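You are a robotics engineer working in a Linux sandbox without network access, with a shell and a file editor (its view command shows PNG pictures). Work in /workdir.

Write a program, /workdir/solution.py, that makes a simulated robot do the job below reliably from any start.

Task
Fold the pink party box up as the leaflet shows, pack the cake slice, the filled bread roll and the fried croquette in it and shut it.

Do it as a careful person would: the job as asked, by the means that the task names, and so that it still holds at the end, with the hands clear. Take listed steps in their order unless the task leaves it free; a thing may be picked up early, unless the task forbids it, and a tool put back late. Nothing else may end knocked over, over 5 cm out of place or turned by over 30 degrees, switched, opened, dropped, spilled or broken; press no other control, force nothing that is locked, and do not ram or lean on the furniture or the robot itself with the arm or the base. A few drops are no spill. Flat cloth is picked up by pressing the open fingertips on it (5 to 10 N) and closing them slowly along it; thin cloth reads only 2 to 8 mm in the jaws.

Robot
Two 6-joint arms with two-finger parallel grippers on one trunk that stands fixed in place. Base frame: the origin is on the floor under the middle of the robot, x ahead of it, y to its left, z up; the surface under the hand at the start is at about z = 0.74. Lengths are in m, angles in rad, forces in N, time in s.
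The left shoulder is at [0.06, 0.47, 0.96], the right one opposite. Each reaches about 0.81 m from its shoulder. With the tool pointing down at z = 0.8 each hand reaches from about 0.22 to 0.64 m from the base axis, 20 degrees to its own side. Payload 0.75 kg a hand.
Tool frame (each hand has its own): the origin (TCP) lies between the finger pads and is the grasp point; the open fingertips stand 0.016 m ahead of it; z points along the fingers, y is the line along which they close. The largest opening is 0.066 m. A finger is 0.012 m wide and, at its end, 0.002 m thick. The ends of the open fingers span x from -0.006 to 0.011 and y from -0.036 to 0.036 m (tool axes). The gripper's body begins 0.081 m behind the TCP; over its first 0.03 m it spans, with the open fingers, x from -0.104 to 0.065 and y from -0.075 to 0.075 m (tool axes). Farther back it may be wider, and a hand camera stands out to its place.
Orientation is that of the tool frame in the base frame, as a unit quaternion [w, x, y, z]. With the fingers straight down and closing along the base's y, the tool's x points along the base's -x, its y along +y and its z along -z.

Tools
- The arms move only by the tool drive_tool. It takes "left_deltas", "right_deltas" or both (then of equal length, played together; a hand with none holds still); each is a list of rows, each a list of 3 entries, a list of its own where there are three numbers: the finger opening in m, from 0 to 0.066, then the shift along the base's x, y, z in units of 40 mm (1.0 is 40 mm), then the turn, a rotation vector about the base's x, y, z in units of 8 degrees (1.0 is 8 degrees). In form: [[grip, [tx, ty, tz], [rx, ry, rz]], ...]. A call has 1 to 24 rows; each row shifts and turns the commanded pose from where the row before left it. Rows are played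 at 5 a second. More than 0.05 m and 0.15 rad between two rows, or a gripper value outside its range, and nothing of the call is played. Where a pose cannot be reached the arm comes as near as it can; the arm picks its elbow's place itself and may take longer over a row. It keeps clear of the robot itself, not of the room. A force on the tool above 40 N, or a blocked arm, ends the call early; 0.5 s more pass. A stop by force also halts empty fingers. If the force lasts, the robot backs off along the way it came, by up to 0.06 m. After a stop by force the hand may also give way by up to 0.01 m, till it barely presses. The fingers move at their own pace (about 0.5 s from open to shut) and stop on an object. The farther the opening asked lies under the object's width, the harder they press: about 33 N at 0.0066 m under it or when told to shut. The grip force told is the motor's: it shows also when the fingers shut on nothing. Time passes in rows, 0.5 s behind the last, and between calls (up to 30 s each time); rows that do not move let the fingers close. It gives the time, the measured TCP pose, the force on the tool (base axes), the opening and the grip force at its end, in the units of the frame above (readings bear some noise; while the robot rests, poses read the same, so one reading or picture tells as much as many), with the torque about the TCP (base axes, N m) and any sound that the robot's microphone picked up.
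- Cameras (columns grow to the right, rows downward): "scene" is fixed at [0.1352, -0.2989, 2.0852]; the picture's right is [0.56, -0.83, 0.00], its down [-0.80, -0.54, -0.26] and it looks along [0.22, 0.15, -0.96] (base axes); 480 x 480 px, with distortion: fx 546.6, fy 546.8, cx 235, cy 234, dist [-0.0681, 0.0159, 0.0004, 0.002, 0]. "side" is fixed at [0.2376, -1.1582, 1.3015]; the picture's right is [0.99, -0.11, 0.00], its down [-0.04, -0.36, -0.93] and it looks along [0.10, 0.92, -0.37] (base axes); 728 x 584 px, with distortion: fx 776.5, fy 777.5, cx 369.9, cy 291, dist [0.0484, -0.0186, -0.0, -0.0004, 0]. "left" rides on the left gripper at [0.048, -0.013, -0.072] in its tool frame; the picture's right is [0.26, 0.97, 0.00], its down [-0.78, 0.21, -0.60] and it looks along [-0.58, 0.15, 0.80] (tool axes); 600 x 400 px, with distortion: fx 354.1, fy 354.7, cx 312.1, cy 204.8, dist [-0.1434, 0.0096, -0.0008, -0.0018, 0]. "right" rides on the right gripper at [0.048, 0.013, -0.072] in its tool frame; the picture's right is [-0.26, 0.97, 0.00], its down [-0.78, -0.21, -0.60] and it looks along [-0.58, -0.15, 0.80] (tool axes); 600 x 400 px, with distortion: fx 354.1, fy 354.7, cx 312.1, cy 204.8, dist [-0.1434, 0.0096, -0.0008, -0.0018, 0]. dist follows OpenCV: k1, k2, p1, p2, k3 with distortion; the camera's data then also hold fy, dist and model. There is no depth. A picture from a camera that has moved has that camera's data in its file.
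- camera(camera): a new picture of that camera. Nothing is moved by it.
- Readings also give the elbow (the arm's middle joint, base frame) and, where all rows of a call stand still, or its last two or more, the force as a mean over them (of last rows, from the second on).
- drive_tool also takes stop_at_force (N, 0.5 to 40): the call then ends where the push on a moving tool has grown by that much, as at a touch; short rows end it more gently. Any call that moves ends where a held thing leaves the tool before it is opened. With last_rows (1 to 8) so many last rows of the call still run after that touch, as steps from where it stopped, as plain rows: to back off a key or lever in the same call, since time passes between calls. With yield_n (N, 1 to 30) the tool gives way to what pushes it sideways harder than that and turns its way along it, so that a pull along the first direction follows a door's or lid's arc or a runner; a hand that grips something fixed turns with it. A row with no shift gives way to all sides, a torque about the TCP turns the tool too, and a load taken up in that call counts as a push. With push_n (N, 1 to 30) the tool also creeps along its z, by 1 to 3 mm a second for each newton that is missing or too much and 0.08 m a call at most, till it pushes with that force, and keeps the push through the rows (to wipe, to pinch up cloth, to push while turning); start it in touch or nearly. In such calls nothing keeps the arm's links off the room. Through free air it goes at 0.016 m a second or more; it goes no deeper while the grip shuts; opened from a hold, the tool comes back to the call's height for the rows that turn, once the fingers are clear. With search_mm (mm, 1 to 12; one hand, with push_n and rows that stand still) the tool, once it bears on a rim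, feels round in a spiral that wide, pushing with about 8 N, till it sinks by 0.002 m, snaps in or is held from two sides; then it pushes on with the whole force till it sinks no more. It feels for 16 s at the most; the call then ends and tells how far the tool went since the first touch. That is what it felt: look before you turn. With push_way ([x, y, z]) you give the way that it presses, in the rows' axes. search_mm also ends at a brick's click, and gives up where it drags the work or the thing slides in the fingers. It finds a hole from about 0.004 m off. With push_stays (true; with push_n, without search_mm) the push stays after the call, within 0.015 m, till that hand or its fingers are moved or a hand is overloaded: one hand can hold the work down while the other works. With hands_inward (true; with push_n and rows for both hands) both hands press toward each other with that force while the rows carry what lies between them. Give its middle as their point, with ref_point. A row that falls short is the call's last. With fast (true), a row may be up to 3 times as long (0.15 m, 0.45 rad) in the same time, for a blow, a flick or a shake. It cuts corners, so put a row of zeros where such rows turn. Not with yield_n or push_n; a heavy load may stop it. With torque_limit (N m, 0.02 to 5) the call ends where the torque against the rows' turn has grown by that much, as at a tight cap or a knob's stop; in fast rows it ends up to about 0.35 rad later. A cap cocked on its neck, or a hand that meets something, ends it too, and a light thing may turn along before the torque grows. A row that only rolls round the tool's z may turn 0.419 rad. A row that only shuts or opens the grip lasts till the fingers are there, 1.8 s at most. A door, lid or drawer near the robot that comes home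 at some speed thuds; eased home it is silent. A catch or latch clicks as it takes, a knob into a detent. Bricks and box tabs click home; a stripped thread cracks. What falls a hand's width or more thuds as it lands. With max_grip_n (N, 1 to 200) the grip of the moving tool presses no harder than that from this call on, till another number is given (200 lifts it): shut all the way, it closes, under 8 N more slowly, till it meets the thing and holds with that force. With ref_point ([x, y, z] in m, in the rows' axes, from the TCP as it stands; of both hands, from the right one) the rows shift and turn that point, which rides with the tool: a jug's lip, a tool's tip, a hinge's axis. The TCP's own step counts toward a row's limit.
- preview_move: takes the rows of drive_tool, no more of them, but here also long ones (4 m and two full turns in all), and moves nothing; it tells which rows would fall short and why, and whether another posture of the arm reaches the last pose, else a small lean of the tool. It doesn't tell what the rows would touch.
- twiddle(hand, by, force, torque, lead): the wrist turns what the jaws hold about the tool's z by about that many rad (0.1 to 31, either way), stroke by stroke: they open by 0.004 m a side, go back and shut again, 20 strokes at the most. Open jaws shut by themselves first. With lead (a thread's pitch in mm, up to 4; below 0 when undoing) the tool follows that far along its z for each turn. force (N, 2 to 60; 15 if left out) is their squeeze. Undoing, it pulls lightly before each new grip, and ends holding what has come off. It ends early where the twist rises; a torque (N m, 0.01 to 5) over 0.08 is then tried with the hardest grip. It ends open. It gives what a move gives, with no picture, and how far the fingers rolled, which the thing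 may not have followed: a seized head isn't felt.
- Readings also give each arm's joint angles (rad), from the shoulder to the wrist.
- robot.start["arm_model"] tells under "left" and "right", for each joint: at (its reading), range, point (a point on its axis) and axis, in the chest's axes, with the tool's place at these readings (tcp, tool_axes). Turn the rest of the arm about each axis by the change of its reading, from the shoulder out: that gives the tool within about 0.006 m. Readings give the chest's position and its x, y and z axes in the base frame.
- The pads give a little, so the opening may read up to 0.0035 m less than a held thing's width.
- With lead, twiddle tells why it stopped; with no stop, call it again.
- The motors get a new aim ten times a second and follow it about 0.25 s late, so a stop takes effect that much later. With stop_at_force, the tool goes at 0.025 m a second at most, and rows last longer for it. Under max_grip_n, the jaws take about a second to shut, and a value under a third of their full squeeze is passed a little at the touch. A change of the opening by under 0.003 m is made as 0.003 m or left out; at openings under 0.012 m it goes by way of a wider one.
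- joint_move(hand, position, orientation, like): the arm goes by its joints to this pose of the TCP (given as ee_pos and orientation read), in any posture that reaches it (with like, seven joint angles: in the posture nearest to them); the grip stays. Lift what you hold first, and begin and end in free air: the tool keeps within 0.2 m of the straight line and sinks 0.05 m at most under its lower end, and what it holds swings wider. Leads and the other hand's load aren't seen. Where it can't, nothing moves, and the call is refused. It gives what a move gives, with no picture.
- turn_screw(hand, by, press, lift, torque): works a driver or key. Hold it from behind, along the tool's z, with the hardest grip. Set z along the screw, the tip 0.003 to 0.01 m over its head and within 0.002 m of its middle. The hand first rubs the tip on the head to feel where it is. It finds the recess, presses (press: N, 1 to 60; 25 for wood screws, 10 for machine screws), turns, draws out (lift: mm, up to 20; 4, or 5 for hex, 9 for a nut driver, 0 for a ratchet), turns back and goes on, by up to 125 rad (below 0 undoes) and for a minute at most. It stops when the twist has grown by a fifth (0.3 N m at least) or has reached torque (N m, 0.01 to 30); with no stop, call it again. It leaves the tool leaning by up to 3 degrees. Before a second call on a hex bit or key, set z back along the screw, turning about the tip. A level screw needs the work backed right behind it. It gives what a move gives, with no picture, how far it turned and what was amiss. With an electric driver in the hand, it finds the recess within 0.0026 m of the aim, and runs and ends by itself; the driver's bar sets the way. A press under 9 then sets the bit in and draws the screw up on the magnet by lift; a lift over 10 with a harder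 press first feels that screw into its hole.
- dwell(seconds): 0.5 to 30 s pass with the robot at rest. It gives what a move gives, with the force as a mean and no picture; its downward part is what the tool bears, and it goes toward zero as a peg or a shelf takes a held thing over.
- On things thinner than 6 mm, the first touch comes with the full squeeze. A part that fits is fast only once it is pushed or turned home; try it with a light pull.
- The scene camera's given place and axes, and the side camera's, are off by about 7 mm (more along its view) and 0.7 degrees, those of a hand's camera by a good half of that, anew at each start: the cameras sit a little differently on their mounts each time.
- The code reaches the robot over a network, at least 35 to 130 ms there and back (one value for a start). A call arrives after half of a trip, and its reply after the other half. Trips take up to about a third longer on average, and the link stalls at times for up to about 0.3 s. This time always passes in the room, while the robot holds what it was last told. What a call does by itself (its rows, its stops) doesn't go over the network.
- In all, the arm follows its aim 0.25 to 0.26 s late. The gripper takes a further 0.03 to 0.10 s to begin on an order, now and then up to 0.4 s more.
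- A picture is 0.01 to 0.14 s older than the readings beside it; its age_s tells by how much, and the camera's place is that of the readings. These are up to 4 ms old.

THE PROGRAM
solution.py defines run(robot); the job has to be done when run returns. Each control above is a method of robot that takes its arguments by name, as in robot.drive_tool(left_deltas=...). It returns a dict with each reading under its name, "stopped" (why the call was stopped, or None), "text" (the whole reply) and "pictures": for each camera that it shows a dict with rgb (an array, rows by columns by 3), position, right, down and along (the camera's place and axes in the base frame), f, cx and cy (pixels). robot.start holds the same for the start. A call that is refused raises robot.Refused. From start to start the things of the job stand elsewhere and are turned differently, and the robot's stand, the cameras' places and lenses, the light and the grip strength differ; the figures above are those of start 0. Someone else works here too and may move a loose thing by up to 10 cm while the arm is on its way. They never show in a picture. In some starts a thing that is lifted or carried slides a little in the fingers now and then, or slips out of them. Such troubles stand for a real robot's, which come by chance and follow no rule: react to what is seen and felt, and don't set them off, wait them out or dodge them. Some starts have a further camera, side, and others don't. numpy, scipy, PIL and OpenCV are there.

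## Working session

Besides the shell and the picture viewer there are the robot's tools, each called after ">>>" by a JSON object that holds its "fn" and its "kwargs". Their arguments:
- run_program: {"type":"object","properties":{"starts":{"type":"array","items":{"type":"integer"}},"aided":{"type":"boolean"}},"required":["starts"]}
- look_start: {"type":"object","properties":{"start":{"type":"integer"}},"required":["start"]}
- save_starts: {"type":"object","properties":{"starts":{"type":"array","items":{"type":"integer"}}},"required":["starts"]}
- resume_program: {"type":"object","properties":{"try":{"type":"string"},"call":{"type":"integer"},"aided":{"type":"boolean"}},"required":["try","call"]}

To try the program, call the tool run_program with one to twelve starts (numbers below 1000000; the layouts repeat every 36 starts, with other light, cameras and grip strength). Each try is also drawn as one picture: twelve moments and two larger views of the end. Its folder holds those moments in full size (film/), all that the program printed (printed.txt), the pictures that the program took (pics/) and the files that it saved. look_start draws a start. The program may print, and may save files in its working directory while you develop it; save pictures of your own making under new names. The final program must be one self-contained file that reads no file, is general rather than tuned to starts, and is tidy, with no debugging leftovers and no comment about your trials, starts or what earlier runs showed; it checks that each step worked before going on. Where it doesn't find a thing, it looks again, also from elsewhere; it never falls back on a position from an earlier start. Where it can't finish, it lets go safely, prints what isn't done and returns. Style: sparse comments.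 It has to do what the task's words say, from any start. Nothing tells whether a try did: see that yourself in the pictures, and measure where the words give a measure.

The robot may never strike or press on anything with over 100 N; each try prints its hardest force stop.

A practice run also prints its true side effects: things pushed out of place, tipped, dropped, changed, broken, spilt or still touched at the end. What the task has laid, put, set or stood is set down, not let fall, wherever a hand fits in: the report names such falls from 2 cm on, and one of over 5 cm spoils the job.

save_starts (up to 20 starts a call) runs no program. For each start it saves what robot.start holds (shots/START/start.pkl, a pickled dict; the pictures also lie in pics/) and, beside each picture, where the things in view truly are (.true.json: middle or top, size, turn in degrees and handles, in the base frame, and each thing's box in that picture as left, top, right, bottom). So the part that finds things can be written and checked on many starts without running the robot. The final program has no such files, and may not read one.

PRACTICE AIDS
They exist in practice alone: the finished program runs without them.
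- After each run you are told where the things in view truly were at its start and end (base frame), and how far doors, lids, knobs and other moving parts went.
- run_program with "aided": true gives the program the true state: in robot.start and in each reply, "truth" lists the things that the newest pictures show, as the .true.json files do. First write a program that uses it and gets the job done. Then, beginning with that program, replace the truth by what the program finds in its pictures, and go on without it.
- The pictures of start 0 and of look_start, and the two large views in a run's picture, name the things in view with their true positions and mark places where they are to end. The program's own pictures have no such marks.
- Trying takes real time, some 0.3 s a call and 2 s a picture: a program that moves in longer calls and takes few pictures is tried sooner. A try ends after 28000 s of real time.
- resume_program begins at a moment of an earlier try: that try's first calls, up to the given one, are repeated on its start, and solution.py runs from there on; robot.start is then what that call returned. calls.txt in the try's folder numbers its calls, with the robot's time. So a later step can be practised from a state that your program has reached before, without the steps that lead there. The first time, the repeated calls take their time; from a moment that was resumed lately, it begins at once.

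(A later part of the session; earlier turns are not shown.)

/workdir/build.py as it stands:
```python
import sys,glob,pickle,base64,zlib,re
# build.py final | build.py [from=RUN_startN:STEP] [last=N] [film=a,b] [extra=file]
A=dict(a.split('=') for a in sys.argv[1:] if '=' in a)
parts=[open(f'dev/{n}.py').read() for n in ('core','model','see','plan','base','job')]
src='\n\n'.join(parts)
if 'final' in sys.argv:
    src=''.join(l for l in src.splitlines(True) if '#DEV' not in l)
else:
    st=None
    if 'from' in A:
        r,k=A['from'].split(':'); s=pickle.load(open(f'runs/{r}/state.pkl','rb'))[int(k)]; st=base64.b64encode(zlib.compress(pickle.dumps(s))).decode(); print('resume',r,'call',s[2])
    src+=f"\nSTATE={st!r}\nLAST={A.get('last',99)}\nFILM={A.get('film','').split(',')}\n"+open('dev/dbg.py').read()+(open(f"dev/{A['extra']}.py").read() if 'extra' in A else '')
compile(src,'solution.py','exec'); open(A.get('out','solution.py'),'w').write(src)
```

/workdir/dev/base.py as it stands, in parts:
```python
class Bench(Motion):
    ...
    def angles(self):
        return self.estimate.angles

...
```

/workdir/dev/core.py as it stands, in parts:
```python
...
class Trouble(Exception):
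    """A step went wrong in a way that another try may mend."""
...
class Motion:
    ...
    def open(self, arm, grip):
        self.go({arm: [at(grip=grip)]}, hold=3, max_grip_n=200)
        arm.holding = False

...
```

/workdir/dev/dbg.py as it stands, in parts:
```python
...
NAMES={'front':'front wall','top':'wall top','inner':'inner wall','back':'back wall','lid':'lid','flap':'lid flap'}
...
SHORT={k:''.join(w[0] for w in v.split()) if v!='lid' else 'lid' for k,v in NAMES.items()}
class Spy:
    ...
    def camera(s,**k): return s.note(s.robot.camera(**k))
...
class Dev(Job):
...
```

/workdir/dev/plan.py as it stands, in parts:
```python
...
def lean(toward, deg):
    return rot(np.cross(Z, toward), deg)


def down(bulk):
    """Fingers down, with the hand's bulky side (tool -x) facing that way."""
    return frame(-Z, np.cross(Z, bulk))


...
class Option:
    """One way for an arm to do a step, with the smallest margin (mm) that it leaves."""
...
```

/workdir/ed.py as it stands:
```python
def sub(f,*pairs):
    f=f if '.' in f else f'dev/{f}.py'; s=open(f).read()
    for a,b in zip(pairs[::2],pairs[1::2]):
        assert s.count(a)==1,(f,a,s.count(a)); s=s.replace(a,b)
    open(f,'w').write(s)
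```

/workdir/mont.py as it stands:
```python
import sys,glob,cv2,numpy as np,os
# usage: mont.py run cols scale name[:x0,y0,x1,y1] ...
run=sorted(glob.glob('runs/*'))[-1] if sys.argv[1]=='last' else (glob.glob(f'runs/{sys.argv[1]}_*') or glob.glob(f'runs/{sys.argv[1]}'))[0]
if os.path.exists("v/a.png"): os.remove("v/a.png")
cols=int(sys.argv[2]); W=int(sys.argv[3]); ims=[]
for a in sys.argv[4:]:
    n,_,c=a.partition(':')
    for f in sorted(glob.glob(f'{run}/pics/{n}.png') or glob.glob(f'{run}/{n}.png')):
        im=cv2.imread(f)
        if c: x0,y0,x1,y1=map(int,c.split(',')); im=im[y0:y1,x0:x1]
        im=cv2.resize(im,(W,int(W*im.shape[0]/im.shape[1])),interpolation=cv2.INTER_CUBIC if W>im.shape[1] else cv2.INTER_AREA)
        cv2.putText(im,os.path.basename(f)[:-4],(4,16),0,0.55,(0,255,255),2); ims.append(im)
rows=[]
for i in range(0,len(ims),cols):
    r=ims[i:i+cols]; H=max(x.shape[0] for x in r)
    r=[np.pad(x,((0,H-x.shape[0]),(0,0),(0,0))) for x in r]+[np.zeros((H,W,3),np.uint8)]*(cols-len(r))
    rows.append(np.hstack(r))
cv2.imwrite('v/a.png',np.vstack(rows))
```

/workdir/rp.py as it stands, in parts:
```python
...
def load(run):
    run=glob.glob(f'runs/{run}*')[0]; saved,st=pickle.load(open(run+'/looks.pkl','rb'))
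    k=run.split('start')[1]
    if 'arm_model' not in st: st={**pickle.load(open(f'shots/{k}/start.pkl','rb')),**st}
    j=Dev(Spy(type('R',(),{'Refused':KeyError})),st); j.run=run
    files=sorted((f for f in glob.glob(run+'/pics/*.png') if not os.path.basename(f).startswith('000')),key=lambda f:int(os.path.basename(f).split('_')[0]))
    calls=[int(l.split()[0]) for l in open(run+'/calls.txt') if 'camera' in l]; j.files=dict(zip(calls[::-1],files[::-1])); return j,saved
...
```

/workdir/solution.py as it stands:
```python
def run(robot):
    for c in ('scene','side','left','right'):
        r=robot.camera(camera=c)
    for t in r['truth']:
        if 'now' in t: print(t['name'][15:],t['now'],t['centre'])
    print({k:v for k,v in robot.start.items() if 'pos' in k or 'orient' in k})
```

View /workdir/v/a.png

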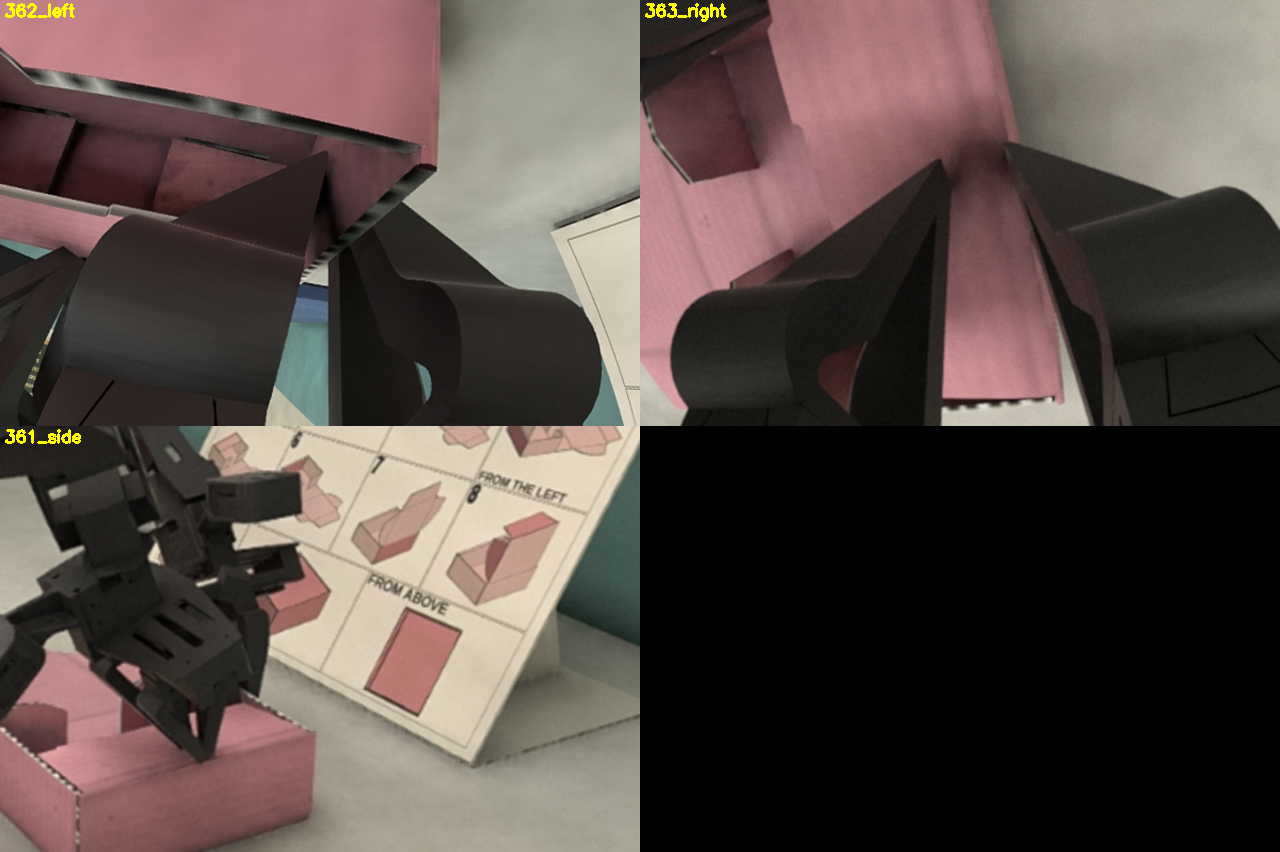

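```bash
cd /workdir && cat > dev/e16.py <<'EOF'

_go=Dev.go
def go(s,ways,**k):
    f=sys._getframe(1)
    if f.f_code.co_name=='roll_front' and len(list(ways.values())[0])>10:
        (a,way),=ways.items()
        for i,w in enumerate(way):
            Job.go(s,{a:[w]})
            T=s.robot.cur; b=s.box
            print(i,'tip',((a.tip-b.c)@b.R).round(),'e',((a.tip-w[0])@b.R).round(),'g',round(a.width),'F',np.round(s.robot.last[a.name+'_wrist_force']),*[f"{SHORT[k]}={T[NAMES[k]]['now']:.1f}" for k in ('front','top','inner',('side',1),('side',-1),('ear',1,-1),('ear',-1,-1)) if NAMES[k] in T],T['box']['centre'],T['box']['yaw'])
            if i in (8,9,10,11): s.robot.camera(camera='side'); s.robot.camera(camera='left')
        raise SystemExit
    Job.go(s,ways,**k)
Dev.go=go
Dev.drive=Job.drive
EOF
python3 build.py from=082_start109:9 last=10 extra=e16
```

```text
resume 082_start109 call 293
```

>>> {"fn": "resume_program", "kwargs": {"try": "082_start109", "call": 293, "aided": true}}

```text
start 109: the program ran to its end; ended at 740 s after 42 calls; force stops 0; side effects: cajita front is still touched; cajita inner is still touched; cajita right side is still touched; picture: runs/084_start109/film.png
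truly, at the start (base frame, m): pink party box middle [0.387, 0.149, 0.741], turned -9.0 degrees; cake slice middle [0.549, -0.069, 0.754], turned -142.0 degrees; pink party box inside top [0.387, 0.151, 0.743], turned -9.0 degrees; filled bread roll middle [0.313, -0.157, 0.754], turned 87.0 degrees; fried croquette middle [0.393, -0.122, 0.75], turned -25.0 degrees; pink party box back wall middle [0.403, 0.244, 0.741], turned to -0.0 degrees (shut 90.0, open 0.0); pink party box left side middle [0.278, 0.167, 0.741], turned to -0.0 degrees (shut 90.0, open 0.0); pink party box left back ear middle [0.293, 0.259, 0.741], turned to 0.0 degrees (shut 90.0, open 0.0); pink party box right side middle [0.496, 0.131, 0.741], turned to -0.0 degrees (shut 90.0, open 0.0); pink party box front wall middle [0.371, 0.055, 0.741], turned to -0.0 degrees (shut 90.0, open 0.0); pink party box right back ear middle [0.511, 0.222, 0.741], turned to 0.0 degrees (shut 90.0, open 0.0); pink party box lid middle [0.418, 0.333, 0.741], turned to -0.0 degrees (shut 90.0, open 0.0); pink party box left front ear middle [0.263, 0.076, 0.741], turned to -0.0 degrees (shut 90.0, open 0.0); pink party box wall top middle [0.366, 0.023, 0.741], turned to -0.0 degrees (shut 90.0, open 0.0); pink party box left lid wing middle [0.321, 0.352, 0.741], turned to 0.0 degrees (shut 90.0, open 0.0); pink party box right front ear middle [0.481, 0.04, 0.741], turned to -0.0 degrees (shut 90.0, open 0.0)
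truly, at the end (base frame, m): pink party box middle [0.427, 0.023, 0.741], turned 5.0 degrees; cake slice middle [0.503, -0.277, 0.754], turned 135.0 degrees; pink party box inside top [0.427, 0.024, 0.743], turned 5.0 degrees; filled bread roll middle [0.263, -0.282, 0.754], turned 86.0 degrees; fried croquette middle [0.381, -0.282, 0.75], turned 1.0 degrees; pink party box right side middle [0.508, 0.029, 0.771], turned to 90.1 degrees (shut 90.0, open 0.0); pink party box inner wall middle [0.431, -0.028, 0.772], turned to 64.2 degrees (shut 90.0, open 0.0); pink party box wall top middle [0.432, -0.041, 0.799], turned to 96.5 degrees (shut 90.0, open 0.0); pink party box front wall middle [0.433, -0.044, 0.771], turned to 89.0 degrees (shut 90.0, open 0.0); pink party box right back ear middle [0.474, 0.088, 0.77], turned to 92.6 degrees (shut 90.0, open 0.0); pink party box left side middle [0.346, 0.016, 0.771], turned to 90.1 degrees (shut 90.0, open 0.0); pink party box back wall middle [0.42, 0.118, 0.741], turned to -0.0 degrees (shut 90.0, open 0.0); pink party box left back ear middle [0.371, 0.078, 0.77], turned to 95.9 degrees (shut 90.0, open 0.0); pink party box right lid wing middle [0.51, 0.219, 0.742], turned to 0.1 degrees (shut 90.0, open 0.0); pink party box lid middle [0.412, 0.208, 0.742], turned to 0.0 degrees (shut 90.0, open 0.0); pink party box left lid wing middle [0.314, 0.203, 0.742], turned to 0.3 degrees (shut 90.0, open 0.0)
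truly, parts that move: pink party box back wall turns from 90 (shut) to 0 (open) degrees: -0 at the start, -0.4 to 0.3 on the way, -0 at the end; pink party box left side turns from 90 (shut) to 0 (open) degrees: -0 at the start, -0 to 160.6 on the way, 90.1 at the end; pink party box left back ear turns from 90 (shut) to 0 (open) degrees: 0 at the start, -76.7 to 172 on the way, 95.9 at the end; pink party box right side turns from 90 (shut) to 0 (open) degrees: -0 at the start, -0 to 160.9 on the way, 90.1 at the end; pink party box front wall turns from 90 (shut) to 0 (open) degrees: -0 at the start, -0 to 90.5 on the way, 89 at the end; pink party box right back ear turns from 90 (shut) to 0 (open) degrees: 0 at the start, -77.7 to 166.9 on the way, 92.6 at the end; pink party box lid turns from 90 (shut) to 0 (open) degrees: -0 at the start, -0 to 0.2 on the way, 0 at the end; pink party box left front ear turns from 90 (shut) to 0 (open) degrees: -0 at the start, -76.7 to 157.8 on the way, 89.6 at the end
 cpu 2
```

```bash
cd /workdir && tail -16 runs/084_start109/log.txt | cut -c1-200;  python3 mont.py 084_start109 4 400 '3[5-9]?_side:430,290,640,430' '3[6-9]?_left'
```

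```text
#312 confirm 37/6 at 420,21,5 err [-5.2  0.6 -0. ] | box=425,20,5
#313 confirm 179/0 at 419,22,5 err [-5.5  1.8 -0.4] |
0 tip [  -0. -217.   66.] e [-0.  1.  0.] g 66 F [1. 0. 3.] fw=43.2 wt=1.2 iw=1.3 rs=89.7 ls=90.1 rfe=87.6 lfe=87.7 [0.425, 0.02, 0.742] 5.0
1 tip [   0. -198.   67.] e [0. 0. 2.] g 65 F [-6. -8.  4.] fw=43.9 wt=1.2 iw=1.3 rs=89.8 ls=90.1 rfe=87.6 lfe=87.7 [0.425, 0.02, 0.742] 5.0
2 tip [   2. -166.   90.] e [ 2. -0.  2.] g 66 F [-4. -7.  2.] fw=62.4 wt=1.7 iw=1.3 rs=89.8 ls=90.1 rfe=87.9 lfe=88.1 [0.425, 0.02, 0.741] 5.0
3 tip [  -0. -129.  100.] e [-0.  2.  3.] g 66 F [-4. -7.  2.] fw=79.2 wt=3.8 iw=3.3 rs=89.8 ls=90.1 rfe=89.0 lfe=89.0 [0.425, 0.02, 0.741] 5.0
4 tip [  -2. -101.  103.] e [-2.  1.  0.] g 66 F [-6. -8. -0.] fw=90.3 wt=5.0 iw=4.3 rs=89.8 ls=90.1 rfe=89.9 lfe=89.9 [0.425, 0.02, 0.742] 5.0
5 tip [ -2. -83.  98.] e [-2.  1.  1.] g 66 F [ -6. -10.   3.] fw=90.5 wt=15.5 iw=12.7 rs=89.8 ls=90.1 rfe=90.1 lfe=90.1 [0.425, 0.02, 0.741] 5.0
6 tip [ -1. -70.  87.] e [-1.  2.  1.] g 66 F [-6. -9.  4.] fw=90.4 wt=37.9 iw=13.7 rs=89.8 ls=90.1 rfe=90.1 lfe=90.1 [0.425, 0.021, 0.741] 5.0
7 tip [ -1. -61.  74.] e [-1.  0.  0.] g 62 F [-4. -8.  5.] fw=90.4 wt=58.5 iw=13.0 rs=89.8 ls=90.1 rfe=90.0 lfe=90.1 [0.425, 0.021, 0.741] 5.0
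8 tip [ -0. -58.  59.] e [ 0. -1. -2.] g 64 F [-5. -8.  4.] fw=90.4 wt=81.4 iw=11.3 rs=89.8 ls=90.1 rfe=90.1 lfe=90.1 [0.425, 0.021, 0.741] 5.0
9 tip [  0. -52.  48.] e [ 0. -2.  0.] g 52 F [-5. -8.  4.] fw=90.4 wt=95.9 iw=10.8 rs=89.9 ls=90.1 rfe=90.0 lfe=90.0 [0.425, 0.021, 0.741] 5.0
10 tip [  2. -49.  41.] e [ 2. -1.  4.] g 41 F [ -6. -10.   8.] fw=89.9 wt=97.9 iw=20.5 rs=90.1 ls=90.1 rfe=89.6 lfe=89.6 [0.425, 0.02, 0.741] 5.0
11 tip [  4. -52.  33.] e [ 4. -0.  5.] g 32 F [ 0. -0.  6.] fw=90.4 wt=98.3 iw=38.6 rs=90.1 ls=90.1 rfe=90.0 lfe=90.0 [0.427, 0.022, 0.741] 5.0
12 tip [  5. -55.  28.] e [5. 0. 5.] g 23 F [1. 3. 7.] fw=90.4 wt=98.1 iw=57.4 rs=90.1 ls=90.1 rfe=90.0 lfe=90.0 [0.427, 0.023, 0.741] 5.0
13 tip [  5. -58.  28.] e [5. 2. 8.] g 19 F [5. 9. 2.] fw=89.0 wt=96.5 iw=64.2 rs=90.1 ls=90.1 rfe=89.6 lfe=89.6 [0.427, 0.023, 0.741] 5.0
```

```bash
cd /workdir && cat > dev/e16.py <<'EOF'

CUT=11
def go(s,ways,**k):
    f=sys._getframe(1)
    if f.f_code.co_name=='roll_front' and len(list(ways.values())[0])>10:
        (a,way),=ways.items()
        for i,w in enumerate([way[:CUT]]+[[x] for x in way[CUT:]]):
            Job.go(s,{a:w}); w=w[-1]
            T=s.robot.cur; b=s.box
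            print(i+CUT-1,'tip',((a.tip-b.c)@b.R).round(),'e',((a.tip-w[0])@b.R).round(),'g',round(a.width),'F',np.round(s.robot.last[a.name+'_wrist_force']),*[f"{SHORT[k]}={T[NAMES[k]]['now']:.1f}" for k in ('front','top','inner',('side',1),('side',-1),('ear',1,-1),('ear',-1,-1)) if NAMES[k] in T],T['box']['centre'],T['box']['yaw'])
            if i==0: s.robot.camera(camera='side'); s.robot.camera(camera='left'); s.robot.camera(camera='right')
        raise SystemExit
    Job.go(s,ways,**k)
Dev.go=go
Dev.drive=Job.drive
EOF
python3 build.py from=082_start109:9 last=10 extra=e16; sed -n '305,325p' runs/082_start109/calls.txt; sed -n '283,290p' runs/080_start30/calls.txt
```

```text
resume 082_start109 call 293
305 714.9 s drive_tool
306 718.9 s drive_tool
307 719.0 s camera
308 719.1 s camera
309 720.5 s drive_tool
310 721.5 s drive_tool
311 725.0 s drive_tool
312 725.1 s camera
313 729.1 s drive_tool
314 730.0 s drive_tool
315 732.6 s drive_tool
316 733.6 s drive_tool
317 734.6 s drive_tool
318 736.2 s drive_tool
319 736.9 s drive_tool
320 737.9 s drive_tool
321 740.1 s drive_tool
322 741.1 s drive_tool
323 742.0 s drive_tool
324 743.6 s drive_tool
325 744.4 s drive_tool
283 689.5 s drive_tool
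284 689.5 s camera
285 689.7 s camera
286 693.5 s drive_tool
287 694.7 s drive_tool
288 697.0 s drive_tool
289 698.2 s drive_tool
290 699.1 s drive_tool
```

>>> {"fn": "resume_program", "kwargs": {"try": "082_start109", "call": 293, "aided": true}}

```text
start 109: the program ran to its end; ended at 731 s after 26 calls; force stops 0; side effects: cajita front is still touched; cajita inner is still touched; cajita right side is still touched; picture: runs/085_start109/film.png
truly, at the start (base frame, m): pink party box middle [0.387, 0.149, 0.741], turned -9.0 degrees; cake slice middle [0.549, -0.069, 0.754], turned -142.0 degrees; pink party box inside top [0.387, 0.151, 0.743], turned -9.0 degrees; filled bread roll middle [0.313, -0.157, 0.754], turned 87.0 degrees; fried croquette middle [0.393, -0.122, 0.75], turned -25.0 degrees; pink party box back wall middle [0.403, 0.244, 0.741], turned to -0.0 degrees (shut 90.0, open 0.0); pink party box left side middle [0.278, 0.167, 0.741], turned to -0.0 degrees (shut 90.0, open 0.0); pink party box left back ear middle [0.293, 0.259, 0.741], turned to 0.0 degrees (shut 90.0, open 0.0); pink party box right side middle [0.496, 0.131, 0.741], turned to -0.0 degrees (shut 90.0, open 0.0); pink party box front wall middle [0.371, 0.055, 0.741], turned to -0.0 degrees (shut 90.0, open 0.0); pink party box right back ear middle [0.511, 0.222, 0.741], turned to 0.0 degrees (shut 90.0, open 0.0); pink party box lid middle [0.418, 0.333, 0.741], turned to -0.0 degrees (shut 90.0, open 0.0); pink party box left front ear middle [0.263, 0.076, 0.741], turned to -0.0 degrees (shut 90.0, open 0.0); pink party box wall top middle [0.366, 0.023, 0.741], turned to -0.0 degrees (shut 90.0, open 0.0); pink party box left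 lid wing middle [0.321, 0.352, 0.741], turned to 0.0 degrees (shut 90.0, open 0.0); pink party box right front ear middle [0.481, 0.04, 0.741], turned to -0.0 degrees (shut 90.0, open 0.0)
truly, at the end (base frame, m): pink party box middle [0.428, 0.022, 0.742], turned 5.0 degrees; cake slice middle [0.503, -0.277, 0.754], turned 135.0 degrees; pink party box inside top [0.427, 0.024, 0.743], turned 5.0 degrees; filled bread roll middle [0.263, -0.282, 0.754], turned 86.0 degrees; fried croquette middle [0.381, -0.282, 0.75], turned 1.0 degrees; pink party box inner wall middle [0.432, -0.029, 0.772], turned to 64.7 degrees (shut 90.0, open 0.0); pink party box front wall middle [0.433, -0.045, 0.771], turned to 89.0 degrees (shut 90.0, open 0.0); pink party box right side middle [0.509, 0.029, 0.771], turned to 90.1 degrees (shut 90.0, open 0.0); pink party box wall top middle [0.433, -0.042, 0.799], turned to 96.2 degrees (shut 90.0, open 0.0); pink party box left front ear middle [0.381, -0.045, 0.77], turned to 89.6 degrees (shut 90.0, open 0.0); pink party box right front ear middle [0.485, -0.037, 0.77], turned to 89.6 degrees (shut 90.0, open 0.0); pink party box right back ear middle [0.474, 0.088, 0.77], turned to 92.6 degrees (shut 90.0, open 0.0); pink party box left side middle [0.346, 0.016, 0.771], turned to 90.1 degrees (shut 90.0, open 0.0); pink party box left back ear middle [0.371, 0.078, 0.77], turned to 95.9 degrees (shut 90.0, open 0.0); pink party box back wall middle [0.42, 0.118, 0.742], turned to 0.0 degrees (shut 90.0, open 0.0); pink party box right lid wing middle [0.51, 0.219, 0.742], turned to 0.1 degrees (shut 90.0, open 0.0)
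truly, parts that move: pink party box back wall turns from 90 (shut) to 0 (open) degrees: -0 at the start, -0 to 0.2 on the way, 0 at the end; pink party box left side turns from 90 (shut) to 0 (open) degrees: -0 at the start, -0 to 90.1 on the way, 90.1 at the end; pink party box left back ear turns from 90 (shut) to 0 (open) degrees: 0 at the start, 0 to 96 on the way, 95.9 at the end; pink party box right side turns from 90 (shut) to 0 (open) degrees: -0 at the start, -0 to 90.1 on the way, 90.1 at the end; pink party box front wall turns from 90 (shut) to 0 (open) degrees: -0 at the start, -0 to 89.2 on the way, 89 at the end; pink party box right back ear turns from 90 (shut) to 0 (open) degrees: 0 at the start, 0 to 92.7 on the way, 92.6 at the end; pink party box lid turns from 90 (shut) to 0 (open) degrees: -0 at the start, -0 to -0 on the way, 0 at the end; pink party box left front ear turns from 90 (shut) to 0 (open) degrees: -0 at the start, -0 to 89.6 on the way, 89.6 at the end
 cpu 2
```

```bash
cd /workdir && tail -7 $(ls -d runs/* | tail -1)/log.txt | cut -c1-200
```

```text
plan [420.  23.   4.] m=8 r:21(things) c=2 z=[0.3 0. ] b=[-0.9 -0.1] 0 l:8(things) c=4 z=[ 0.  -0.6] b=[ 0.1 -0.8] 0
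#308 confirm 89/3 at 421,23,4 err [-4.8  0.6  0.1] | rs=89
#312 confirm 36/5 at 420,22,5 err [-5.9  1.3 -0.1] | box=426,21,5
10 tip [  3. -49.  40.] e [ 4. -1.  3.] g 41 F [-5. -8.  6.] fw=88.4 wt=97.0 iw=25.5 rs=90.0 ls=90.1 rfe=89.5 lfe=89.5 [0.428, 0.023, 0.741] 5.0
11 tip [  4. -52.  33.] e [ 4. -0.  4.] g 32 F [1. 1. 7.] fw=89.0 wt=97.3 iw=41.1 rs=90.1 ls=90.1 rfe=89.6 lfe=89.6 [0.428, 0.023, 0.741] 5.0
12 tip [  5. -56.  27.] e [5. 0. 4.] g 23 F [1. 2. 6.] fw=89.2 wt=97.3 iw=59.3 rs=90.1 ls=90.1 rfe=89.6 lfe=89.6 [0.429, 0.023, 0.741] 5.0
13 tip [  4. -58.  27.] e [4. 2. 7.] g 20 F [ 6. 10.  0.] fw=89.0 wt=96.2 iw=64.7 rs=90.1 ls=90.1 rfe=89.6 lfe=89.6 [0.428, 0.022, 0.741] 5.0
```

```bash
cd /workdir && sed -i 's/^CUT=11/CUT=14/' dev/e16.py && python3 build.py from=082_start109:9 last=10 extra=e16; grep -n -A12 "=== step 9" runs/082_start109/log.txt | head -1; python3 - <<'EOF'
import pickle
m=pickle.load(open('runs/082_start109/moves.pkl','rb'))
for x in m:
    if x['n'] in (313,): print(x['arm'],x['last'],x['aim'],x['q'])
EOF
```

```text
resume 082_start109 call 293
202:=== step 9 lock the front wall from call 293 cpu 184
right [[  1.93760154 -11.246946   -13.56896373]
 [  0.57599772  -4.31461197  -5.30528697]
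 [  2.83479146  -0.59822176  11.50525402]] [ 0.97763278  0.82326207  1.30431978 -0.37499401  0.82896609 -2.00612023] [ 0.97775696  0.76857311  1.2807828  -0.38301149  0.83777741 -2.01289635]
```

>>> {"fn": "resume_program", "kwargs": {"try": "082_start109", "call": 293, "aided": true}}

```text
start 109: the program ran to its end; ended at 729 s after 23 calls; force stops 0; side effects: cajita front is still touched; cajita roll is still touched; cajita inner is still touched; cajita right side is still touched; picture: runs/086_start109/film.png
truly, at the start (base frame, m): pink party box middle [0.387, 0.149, 0.741], turned -9.0 degrees; cake slice middle [0.549, -0.069, 0.754], turned -142.0 degrees; pink party box inside top [0.387, 0.151, 0.743], turned -9.0 degrees; filled bread roll middle [0.313, -0.157, 0.754], turned 87.0 degrees; fried croquette middle [0.393, -0.122, 0.75], turned -25.0 degrees; pink party box back wall middle [0.403, 0.244, 0.741], turned to -0.0 degrees (shut 90.0, open 0.0); pink party box left side middle [0.278, 0.167, 0.741], turned to -0.0 degrees (shut 90.0, open 0.0); pink party box left back ear middle [0.293, 0.259, 0.741], turned to 0.0 degrees (shut 90.0, open 0.0); pink party box right side middle [0.496, 0.131, 0.741], turned to -0.0 degrees (shut 90.0, open 0.0); pink party box front wall middle [0.371, 0.055, 0.741], turned to -0.0 degrees (shut 90.0, open 0.0); pink party box right back ear middle [0.511, 0.222, 0.741], turned to 0.0 degrees (shut 90.0, open 0.0); pink party box lid middle [0.418, 0.333, 0.741], turned to -0.0 degrees (shut 90.0, open 0.0); pink party box left front ear middle [0.263, 0.076, 0.741], turned to -0.0 degrees (shut 90.0, open 0.0); pink party box wall top middle [0.366, 0.023, 0.741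], turned to -0.0 degrees (shut 90.0, open 0.0); pink party box left lid wing middle [0.321, 0.352, 0.741], turned to 0.0 degrees (shut 90.0, open 0.0); pink party box right front ear middle [0.481, 0.04, 0.741], turned to -0.0 degrees (shut 90.0, open 0.0)
truly, at the end (base frame, m): pink party box middle [0.433, 0.03, 0.741], turned 5.0 degrees; cake slice middle [0.503, -0.277, 0.754], turned 135.0 degrees; pink party box inside top [0.433, 0.032, 0.743], turned 5.0 degrees; filled bread roll middle [0.263, -0.282, 0.754], turned 86.0 degrees; fried croquette middle [0.381, -0.282, 0.75], turned 1.0 degrees; pink party box right side middle [0.514, 0.037, 0.771], turned to 90.3 degrees (shut 90.0, open 0.0); pink party box wall top middle [0.438, -0.032, 0.8], turned to 87.8 degrees (shut 90.0, open 0.0); pink party box inner wall middle [0.436, 0.0, 0.797], turned to 7.0 degrees (shut 90.0, open 0.0); pink party box front wall middle [0.439, -0.036, 0.771], turned to 90.5 degrees (shut 90.0, open 0.0); pink party box left front ear middle [0.386, -0.035, 0.771], turned to 94.0 degrees (shut 90.0, open 0.0); pink party box right back ear middle [0.48, 0.096, 0.77], turned to 92.6 degrees (shut 90.0, open 0.0); pink party box right front ear middle [0.49, -0.026, 0.77], turned to 93.9 degrees (shut 90.0, open 0.0); pink party box left side middle [0.352, 0.024, 0.771], turned to 89.9 degrees (shut 90.0, open 0.0); pink party box back wall middle [0.425, 0.126, 0.742], turned to 0.0 degrees (shut 90.0, open 0.0); pink party box left back ear middle [0.376, 0.086, 0.771], turned to 95.8 degrees (shut 90.0, open 0.0); pink party box right lid wing middle [0.516, 0.227, 0.742], turned to 0.1 degrees (shut 90.0, open 0.0)
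truly, parts that move: pink party box back wall turns from 90 (shut) to 0 (open) degrees: -0 at the start, -0 to 0.2 on the way, 0 at the end; pink party box left side turns from 90 (shut) to 0 (open) degrees: -0 at the start, -0 to 90.1 on the way, 89.9 at the end; pink party box left back ear turns from 90 (shut) to 0 (open) degrees: 0 at the start, 0 to 96 on the way, 95.8 at the end; pink party box right side turns from 90 (shut) to 0 (open) degrees: -0 at the start, -0 to 90.3 on the way, 90.3 at the end; pink party box front wall turns from 90 (shut) to 0 (open) degrees: -0 at the start, -0 to 90.5 on the way, 90.5 at the end; pink party box right back ear turns from 90 (shut) to 0 (open) degrees: 0 at the start, 0 to 92.7 on the way, 92.6 at the end; pink party box lid turns from 90 (shut) to 0 (open) degrees: -0 at the start, -0 to -0 on the way, -0 at the end; pink party box left front ear turns from 90 (shut) to 0 (open) degrees: -0 at the start, -0 to 94 on the way, 94 at the end
 cpu 2
```

```bash
cd /workdir && tail -4 $(ls -d runs/* | tail -1)/log.txt | cut -c1-200
```

```text
plan [420.  23.   4.] m=8 r:21(things) c=2 z=[0.3 0. ] b=[-0.9 -0.1] 0 l:8(things) c=4 z=[ 0.  -0.6] b=[ 0.1 -0.8] 0
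#308 confirm 84/5 at 420,23,4 err [-4.5  0.8  0.4] | rs=89
#312 confirm 38/3 at 420,22,5 err [-5.5  2.1 -0.1] | box=425,20,5
13 tip [ 10. -48.  58.] e [10. 12. 39.] g 18 F [-3.  2. 23.] fw=90.5 wt=88.0 iw=7.1 rs=90.3 ls=89.9 rfe=93.9 lfe=94.0 [0.433, 0.03, 0.741] 5.0
```

```bash
cd /workdir && cat > /tmp/e.py <<'EOF'
from ed import sub
sub('job',
'''def roll_way(box, R):
''','''def roll_way(box, R, now):
''',
'''    return [at(way[0][0] + out * 20, R, OPEN)] + way


def wing_way''','''    if now['top'] + now['inner'] < 75:
        return [at(way[0][0] + out * 20, R, OPEN)] + way
    leaned = lean(out, 30) @ R      # already curled: the outer finger stands the wall up first
    wall = [arc(box(0, -66.6, 1.5), out, a, 50, 1.5) for a in np.linspace(now['front'] - 15, 90, 4)]
    return [at(p + pad(leaned, out), leaned, OPEN) for p in wall] + [at(way[-4][0] + Z * 10, R, 44)] + way[-4:]


def wing_way''',
'''                way = roll_way(box, lean(box.x, tilt) @ down(box.x * bulk))
                options.append(Option(arm, [way[i][:3] for i in (0, 8, -1)], abs(tilt) / 10, reach=570))
''','''                way = roll_way(box, lean(box.x, tilt) @ down(box.x * bulk), self.angles)
                options.append(Option(arm, [way[i][:3] for i in (0, -6, -1)], abs(tilt) / 10, reach=570))
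''',
'''        rolled = self.angles['front'] > 80
        for s in (1, -1):
            if not rolled and (self.attempt or self.angles['side', s] < 87):
''','''        for s in (1, -1):
            if self.angles['front'] < 80 and (self.attempt or self.angles['side', s] < 87):
''',
'''        self.outcomes = [dict(front=a, top=b, inner=c) for a, b, c in ((90, 90, 90), (50, 30, 70), (47, 12, 45), (45, 12, 12))]
        arm, R, box = worker.arm, worker.R, self.box
        over_wall = [at(box(0, -100, 95)), at(box(0, -50, 95)), at(box(0, -50, 25), step=10)]
        self.go({arm: over_wall if rolled else roll_way(box, R)})
        for _ in range(8):
''','''        self.outcomes = [dict(front=a, top=b, inner=c)
                         for a, b, c in ((90, 90, 90), (52, 56, 56), (50, 30, 70), (47, 12, 45), (47, 22, 8))]
        arm, R, box = worker.arm, worker.poses[-1][1], self.box
        way = roll_way(box, R, self.angles)
        self.go({arm: way[:-4]})
        if arm.tip[2] > arm.aim()[0][2] + 9:
            raise Trouble('the front does not curl over')
        self.go({arm: way[-4:]}, step=4)      # slowly, as the jaws run ahead of the arm
        for _ in range(12):
''',
'''                self.go({arm: [at(box(0, -63, 85)), at(box(0, -60, 80), grip=0)]}, hold=2, free=True)
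                self.go({arm: [at(box(0, -60, 61), push=-Z * 20, step=5)]}, hold=2)
                self.go({arm: [at(), at(box(0, -63, 85))]})
                break
''','''                self.go({arm: [at(box(0, -63, 85))]})
                self.go({arm: [at(box(0, -60, 80), grip=0)]}, hold=2, free=True)
                self.go({arm: [at(box(0, -60, 61), push=-Z * 20, step=5)]}, hold=2)
                return self.go({arm: [at(), at(box(0, -63, 85))]})
        self.go({arm: [at(box(0, -66, 30), grip=OPEN), at(box(0, -75, 115), step=10)]})
''')
EOF
PYTHONPATH=. python3 /tmp/e.py && python3 build.py from=082_start109:9 last=10
```

```text
resume 082_start109 call 293
```

>>> {"fn": "resume_program", "kwargs": {"try": "082_start109", "call": 293, "aided": true}}

```text
start 109: the program ran to its end; ended at 812 s after 80 calls; force stops 0; side effects: none; picture: runs/087_start109/film.png
truly, at the start (base frame, m): pink party box middle [0.387, 0.149, 0.741], turned -9.0 degrees; cake slice middle [0.549, -0.069, 0.754], turned -142.0 degrees; pink party box inside top [0.387, 0.151, 0.743], turned -9.0 degrees; filled bread roll middle [0.313, -0.157, 0.754], turned 87.0 degrees; fried croquette middle [0.393, -0.122, 0.75], turned -25.0 degrees; pink party box back wall middle [0.403, 0.244, 0.741], turned to -0.0 degrees (shut 90.0, open 0.0); pink party box left side middle [0.278, 0.167, 0.741], turned to -0.0 degrees (shut 90.0, open 0.0); pink party box left back ear middle [0.293, 0.259, 0.741], turned to 0.0 degrees (shut 90.0, open 0.0); pink party box right side middle [0.496, 0.131, 0.741], turned to -0.0 degrees (shut 90.0, open 0.0); pink party box front wall middle [0.371, 0.055, 0.741], turned to -0.0 degrees (shut 90.0, open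 0.0); pink party box right back ear middle [0.511, 0.222, 0.741], turned to 0.0 degrees (shut 90.0, open 0.0); pink party box lid middle [0.418, 0.333, 0.741], turned to -0.0 degrees (shut 90.0, open 0.0); pink party box left front ear middle [0.263, 0.076, 0.741], turned to -0.0 degrees (shut 90.0, open 0.0); pink party box wall top middle [0.366, 0.023, 0.741], turned to -0.0 degrees (shut 90.0, open 0.0); pink party box left lid wing middle [0.321, 0.352, 0.741], turned to 0.0 degrees (shut 90.0, open 0.0); pink party box right front ear middle [0.481, 0.04, 0.741], turned to -0.0 degrees (shut 90.0, open 0.0)
truly, at the end (base frame, m): pink party box middle [0.431, 0.027, 0.742], turned 5.0 degrees; cake slice middle [0.503, -0.277, 0.754], turned 135.0 degrees; pink party box inside top [0.431, 0.028, 0.743], turned 5.0 degrees; filled bread roll middle [0.263, -0.282, 0.754], turned 86.0 degrees; fried croquette middle [0.381, -0.282, 0.75], turned 1.0 degrees; pink party box wall top middle [0.436, -0.037, 0.8], turned to 81.1 degrees (shut 90.0, open 0.0); pink party box left lid wing middle [0.318, 0.208, 0.742], turned to 0.3 degrees (shut 90.0, open 0.0); pink party box lid flap middle [0.409, 0.298, 0.741], turned to 0.0 degrees (shut 90.0, open 0.0); pink party box left front ear middle [0.384, -0.041, 0.77], turned to 89.6 degrees (shut 90.0, open 0.0); pink party box lid middle [0.416, 0.212, 0.742], turned to -0.0 degrees (shut 90.0, open 0.0); pink party box front wall middle [0.436, -0.04, 0.771], turned to 89.6 degrees (shut 90.0, open 0.0); pink party box inner wall middle [0.436, -0.033, 0.772], turned to 98.1 degrees (shut 90.0, open 0.0); pink party box left side middle [0.35, 0.02, 0.771], turned to 90.1 degrees (shut 90.0, open 0.0); pink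 party box right front ear middle [0.487, -0.033, 0.77], turned to 89.6 degrees (shut 90.0, open 0.0); pink party box left back ear middle [0.374, 0.083, 0.77], turned to 95.3 degrees (shut 90.0, open 0.0); pink party box back wall middle [0.423, 0.122, 0.742], turned to -0.0 degrees (shut 90.0, open 0.0)
truly, parts that move: pink party box back wall turns from 90 (shut) to 0 (open) degrees: -0 at the start, -0.2 to 0.2 on the way, -0 at the end; pink party box left side turns from 90 (shut) to 0 (open) degrees: -0 at the start, -0 to 90.1 on the way, 90.1 at the end; pink party box left back ear turns from 90 (shut) to 0 (open) degrees: 0 at the start, 0 to 96 on the way, 95.3 at the end; pink party box right side turns from 90 (shut) to 0 (open) degrees: -0 at the start, -0 to 91 on the way, 90.9 at the end; pink party box front wall turns from 90 (shut) to 0 (open) degrees: -0 at the start, -0 to 90.5 on the way, 89.6 at the end; pink party box right back ear turns from 90 (shut) to 0 (open) degrees: 0 at the start, 0 to 92.7 on the way, 92.4 at the end; pink party box lid turns from 90 (shut) to 0 (open) degrees: -0 at the start, -0 to -0 on the way, -0 at the end; pink party box left front ear turns from 90 (shut) to 0 (open) degrees: -0 at the start, -0 to 90.1 on the way, 89.6 at the end
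9 DONE at call 373 cpu 3
```

```bash
cd /workdir && tail -n +12 $(ls -d runs/* | tail -1)/log.txt | cut -c1-170
```

```text
  #309 approach r:e=[2 0 0] F=[2 1 3] g=66 l:e=[-1  0  0] F=[0 1 2] g=48 |
  #310 pinch l:e=[ 1 -2  3] F=[2 0 3] g=48 |
  #311 shut l:e=[ 0 -2  2] F=[-1  2  5] g=2 |
#312 confirm 38/2 at 419,23,5 err [-5.8  1.1  0.5] |
  #313 roll_front r:e=[ 2 -2  0] F=[-5 -8  4] g=52 | fw=90 wt=97 iw=11 lfe=90 rfe=90 box=426,23,4
  #314 roll_front r:e=[4 2 9] F=[3 4 3] g=19 | iw=64 box=427,23,4
  #315 roll_front r:e=[3 5 9] F=[ 5  9 -1] g=32 | iw=53
  #316 shut r:e=[3 2 8] F=[0 1 0] g=20 | wt=93 iw=69 box=427,24,4
  #317 roll_front r:e=[3 2 9] F=[ -8 -11   8] g=20 | box=428,23,5
  #318 roll_front r:e=[3 2 8] F=[ -7 -10   7] g=22 | wt=88 iw=74
  #319 open r:e=[3 3 6] F=[-5 -7  4] g=31 | iw=68
  #320 roll_front r:e=[-2  3  4] F=[ 5 10 -4] g=31 | wt=90 iw=64 box=427,21,5
  #321 roll_front r:e=[-1  4  5] F=[ 5  9 -3] g=31 |
  #322 shut r:e=[0 1 4] F=[2 4 0] g=20 | iw=72 box=427,23,5
  #323 roll_front r:e=[1 1 5] F=[ -8 -10   5] g=20 | box=429,23,5
  #324 roll_front r:e=[2 2 5] F=[ -7 -11   4] g=22 | wt=85 iw=79
  #325 open r:e=[1 3 5] F=[-6 -8  3] g=30 | iw=70
  #326 roll_front r:e=[0 4 3] F=[ 5 10 -4] g=30 | wt=88 iw=68 box=428,22,5
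  #327 roll_front r:e=[-1  5  4] F=[ 4  9 -4] g=33 | fw=88 wt=85 iw=65
  #328 shut r:e=[0 2 3] F=[5 6 0] g=20 | iw=78 box=429,24,5
  #329 roll_front r:e=[1 1 5] F=[ -7 -11   4] g=19 | iw=80 box=430,24,5
  #330 roll_front r:e=[2 2 5] F=[ -7 -11   4] g=20 | fw=90 wt=81 iw=85
  #331 open r:e=[2 5 6] F=[-2 -3  2] g=30 | wt=85 iw=72 box=430,25,5
  #332 roll_front r:e=[-1  5  3] F=[ 3  7 -4] g=31 | fw=88 box=429,23,5
  #333 roll_front r:e=[-1  5  5] F=[ 4  9 -3] g=31 | wt=83 iw=69
  #334 shut r:e=[0 2 4] F=[5 8 0] g=18 | iw=83 box=430,25,5
  #335 roll_front r:e=[0 1 5] F=[ -8 -10   5] g=18 | wt=80 iw=87 box=430,24,5
  #336 roll_front r:e=[1 1 6] F=[ -7 -12   5] g=19 | fw=90 wt=78 iw=90
  #337 open r:e=[0 3 4] F=[-5 -8  2] g=30 | fw=88 iw=79 box=429,23,5
  #338 roll_front r:e=[-1  4  3] F=[ 5 10 -5] g=30 | wt=81 iw=75 box=428,22,5
  #339 roll_front r:e=[-1  4  4] F=[ 5  9 -5] g=33 | iw=72
  #340 shut r:e=[-1  1  4] F=[1 3 0] g=17 | iw=86 box=429,24,5
  #341 roll_front r:e=[1 1 5] F=[ -8 -11   5] g=17 | wt=76 iw=92 box=430,24,5
  #342 roll_front r:e=[2 1 5] F=[ -8 -12   6] g=17 | fw=90 box=431,25,5
  #343 open r:e=[2 3 4] F=[-5 -8  3] g=30 | iw=85
  #344 roll_front r:e=[-2  4  3] F=[ 5 10 -3] g=30 | fw=88 iw=79 box=428,22,6
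  #345 roll_front r:e=[-1  4  3] F=[ 4  9 -3] g=33 | iw=76
  #346 shut r:e=[0 1 3] F=[4 7 0] g=16 | iw=94 box=430,25,5
  #347 roll_front r:e=[1 0 3] F=[ -8 -11   5] g=15 | fw=90 wt=72 iw=99
  #348 roll_front r:e=[1 0 3] F=[ -9 -13   4] g=15 | iw=102
  #349 open r:e=[1 3 4] F=[-4 -7  4] g=30 | iw=90 box=431,26,5
  #350 roll_front r:e=[-1  4  1] F=[ 6 10 -4] g=30 | fw=88 iw=83 box=428,23,5
  #351 roll_front r:e=[0 4 3] F=[ 5  9 -3] g=33 | iw=81
  #352 shut r:e=[0 1 2] F=[ 2  3 -1] g=15 | iw=98 box=430,25,5
  #353 roll_front r:e=[ 0 -2  2] F=[ -6 -11   4] g=8 | wt=70 iw=110 box=430,26,4
  #354 roll_front r:e=[ 1 -2  2] F=[ -7 -12   4] g=10 | fw=90 wt=79 iw=101
  #355 open r:e=[2 0 3] F=[-5 -8  2] g=30 | box=430,26,5
  #356 roll_front r:e=[ 3 -1  2] F=[ 6  8 -4] g=30 |
  #357 roll_front r:e=[3 0 2] F=[ 4  8 -4] g=32 |
#358 !! heard: click, click
  #358 shut r:e=[ 2 -1  2] F=[ 4  6 -1] g=10 |
  #359 roll_front r:e=[ 2 -1  1] F=[ -8 -11   4] g=8 | box=430,26,4
  #360 roll_front r:e=[ 2 -1  1] F=[ -8 -11   3] g=9 |
  #361 open r:e=[ 3 -1  2] F=[-4 -8  3] g=30 | iw=98 box=430,26,5
  #362 roll_front r:e=[4 0 3] F=[ 7  8 -3] g=30 |
  #363 roll_front r:e=[2 1 2] F=[ 1  3 -3] g=30 |
  #364 roll_front r:e=[2 0 2] F=[-5 -7  1] g=0 |
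  #365 roll_front r:e=[-4 -3 -2] F=[-5 -8 28] g=0 |
  #366 roll_front r:e=[-2  2  1] F=[-1 -1 -3] g=0 | box=431,27,5
  #367 open l:e=[-1 -1  0] F=[-2  1  2] g=24 |
  #368 let_go l:e=[1 0 0] F=[ 8 -6 -3] g=24 |
#373 inspect 664/4 at 425,28,4 err [-6.   0.9 -0.7] fw~87(90) wt~91(81) iw~90(98) |
DONE at call 373
```

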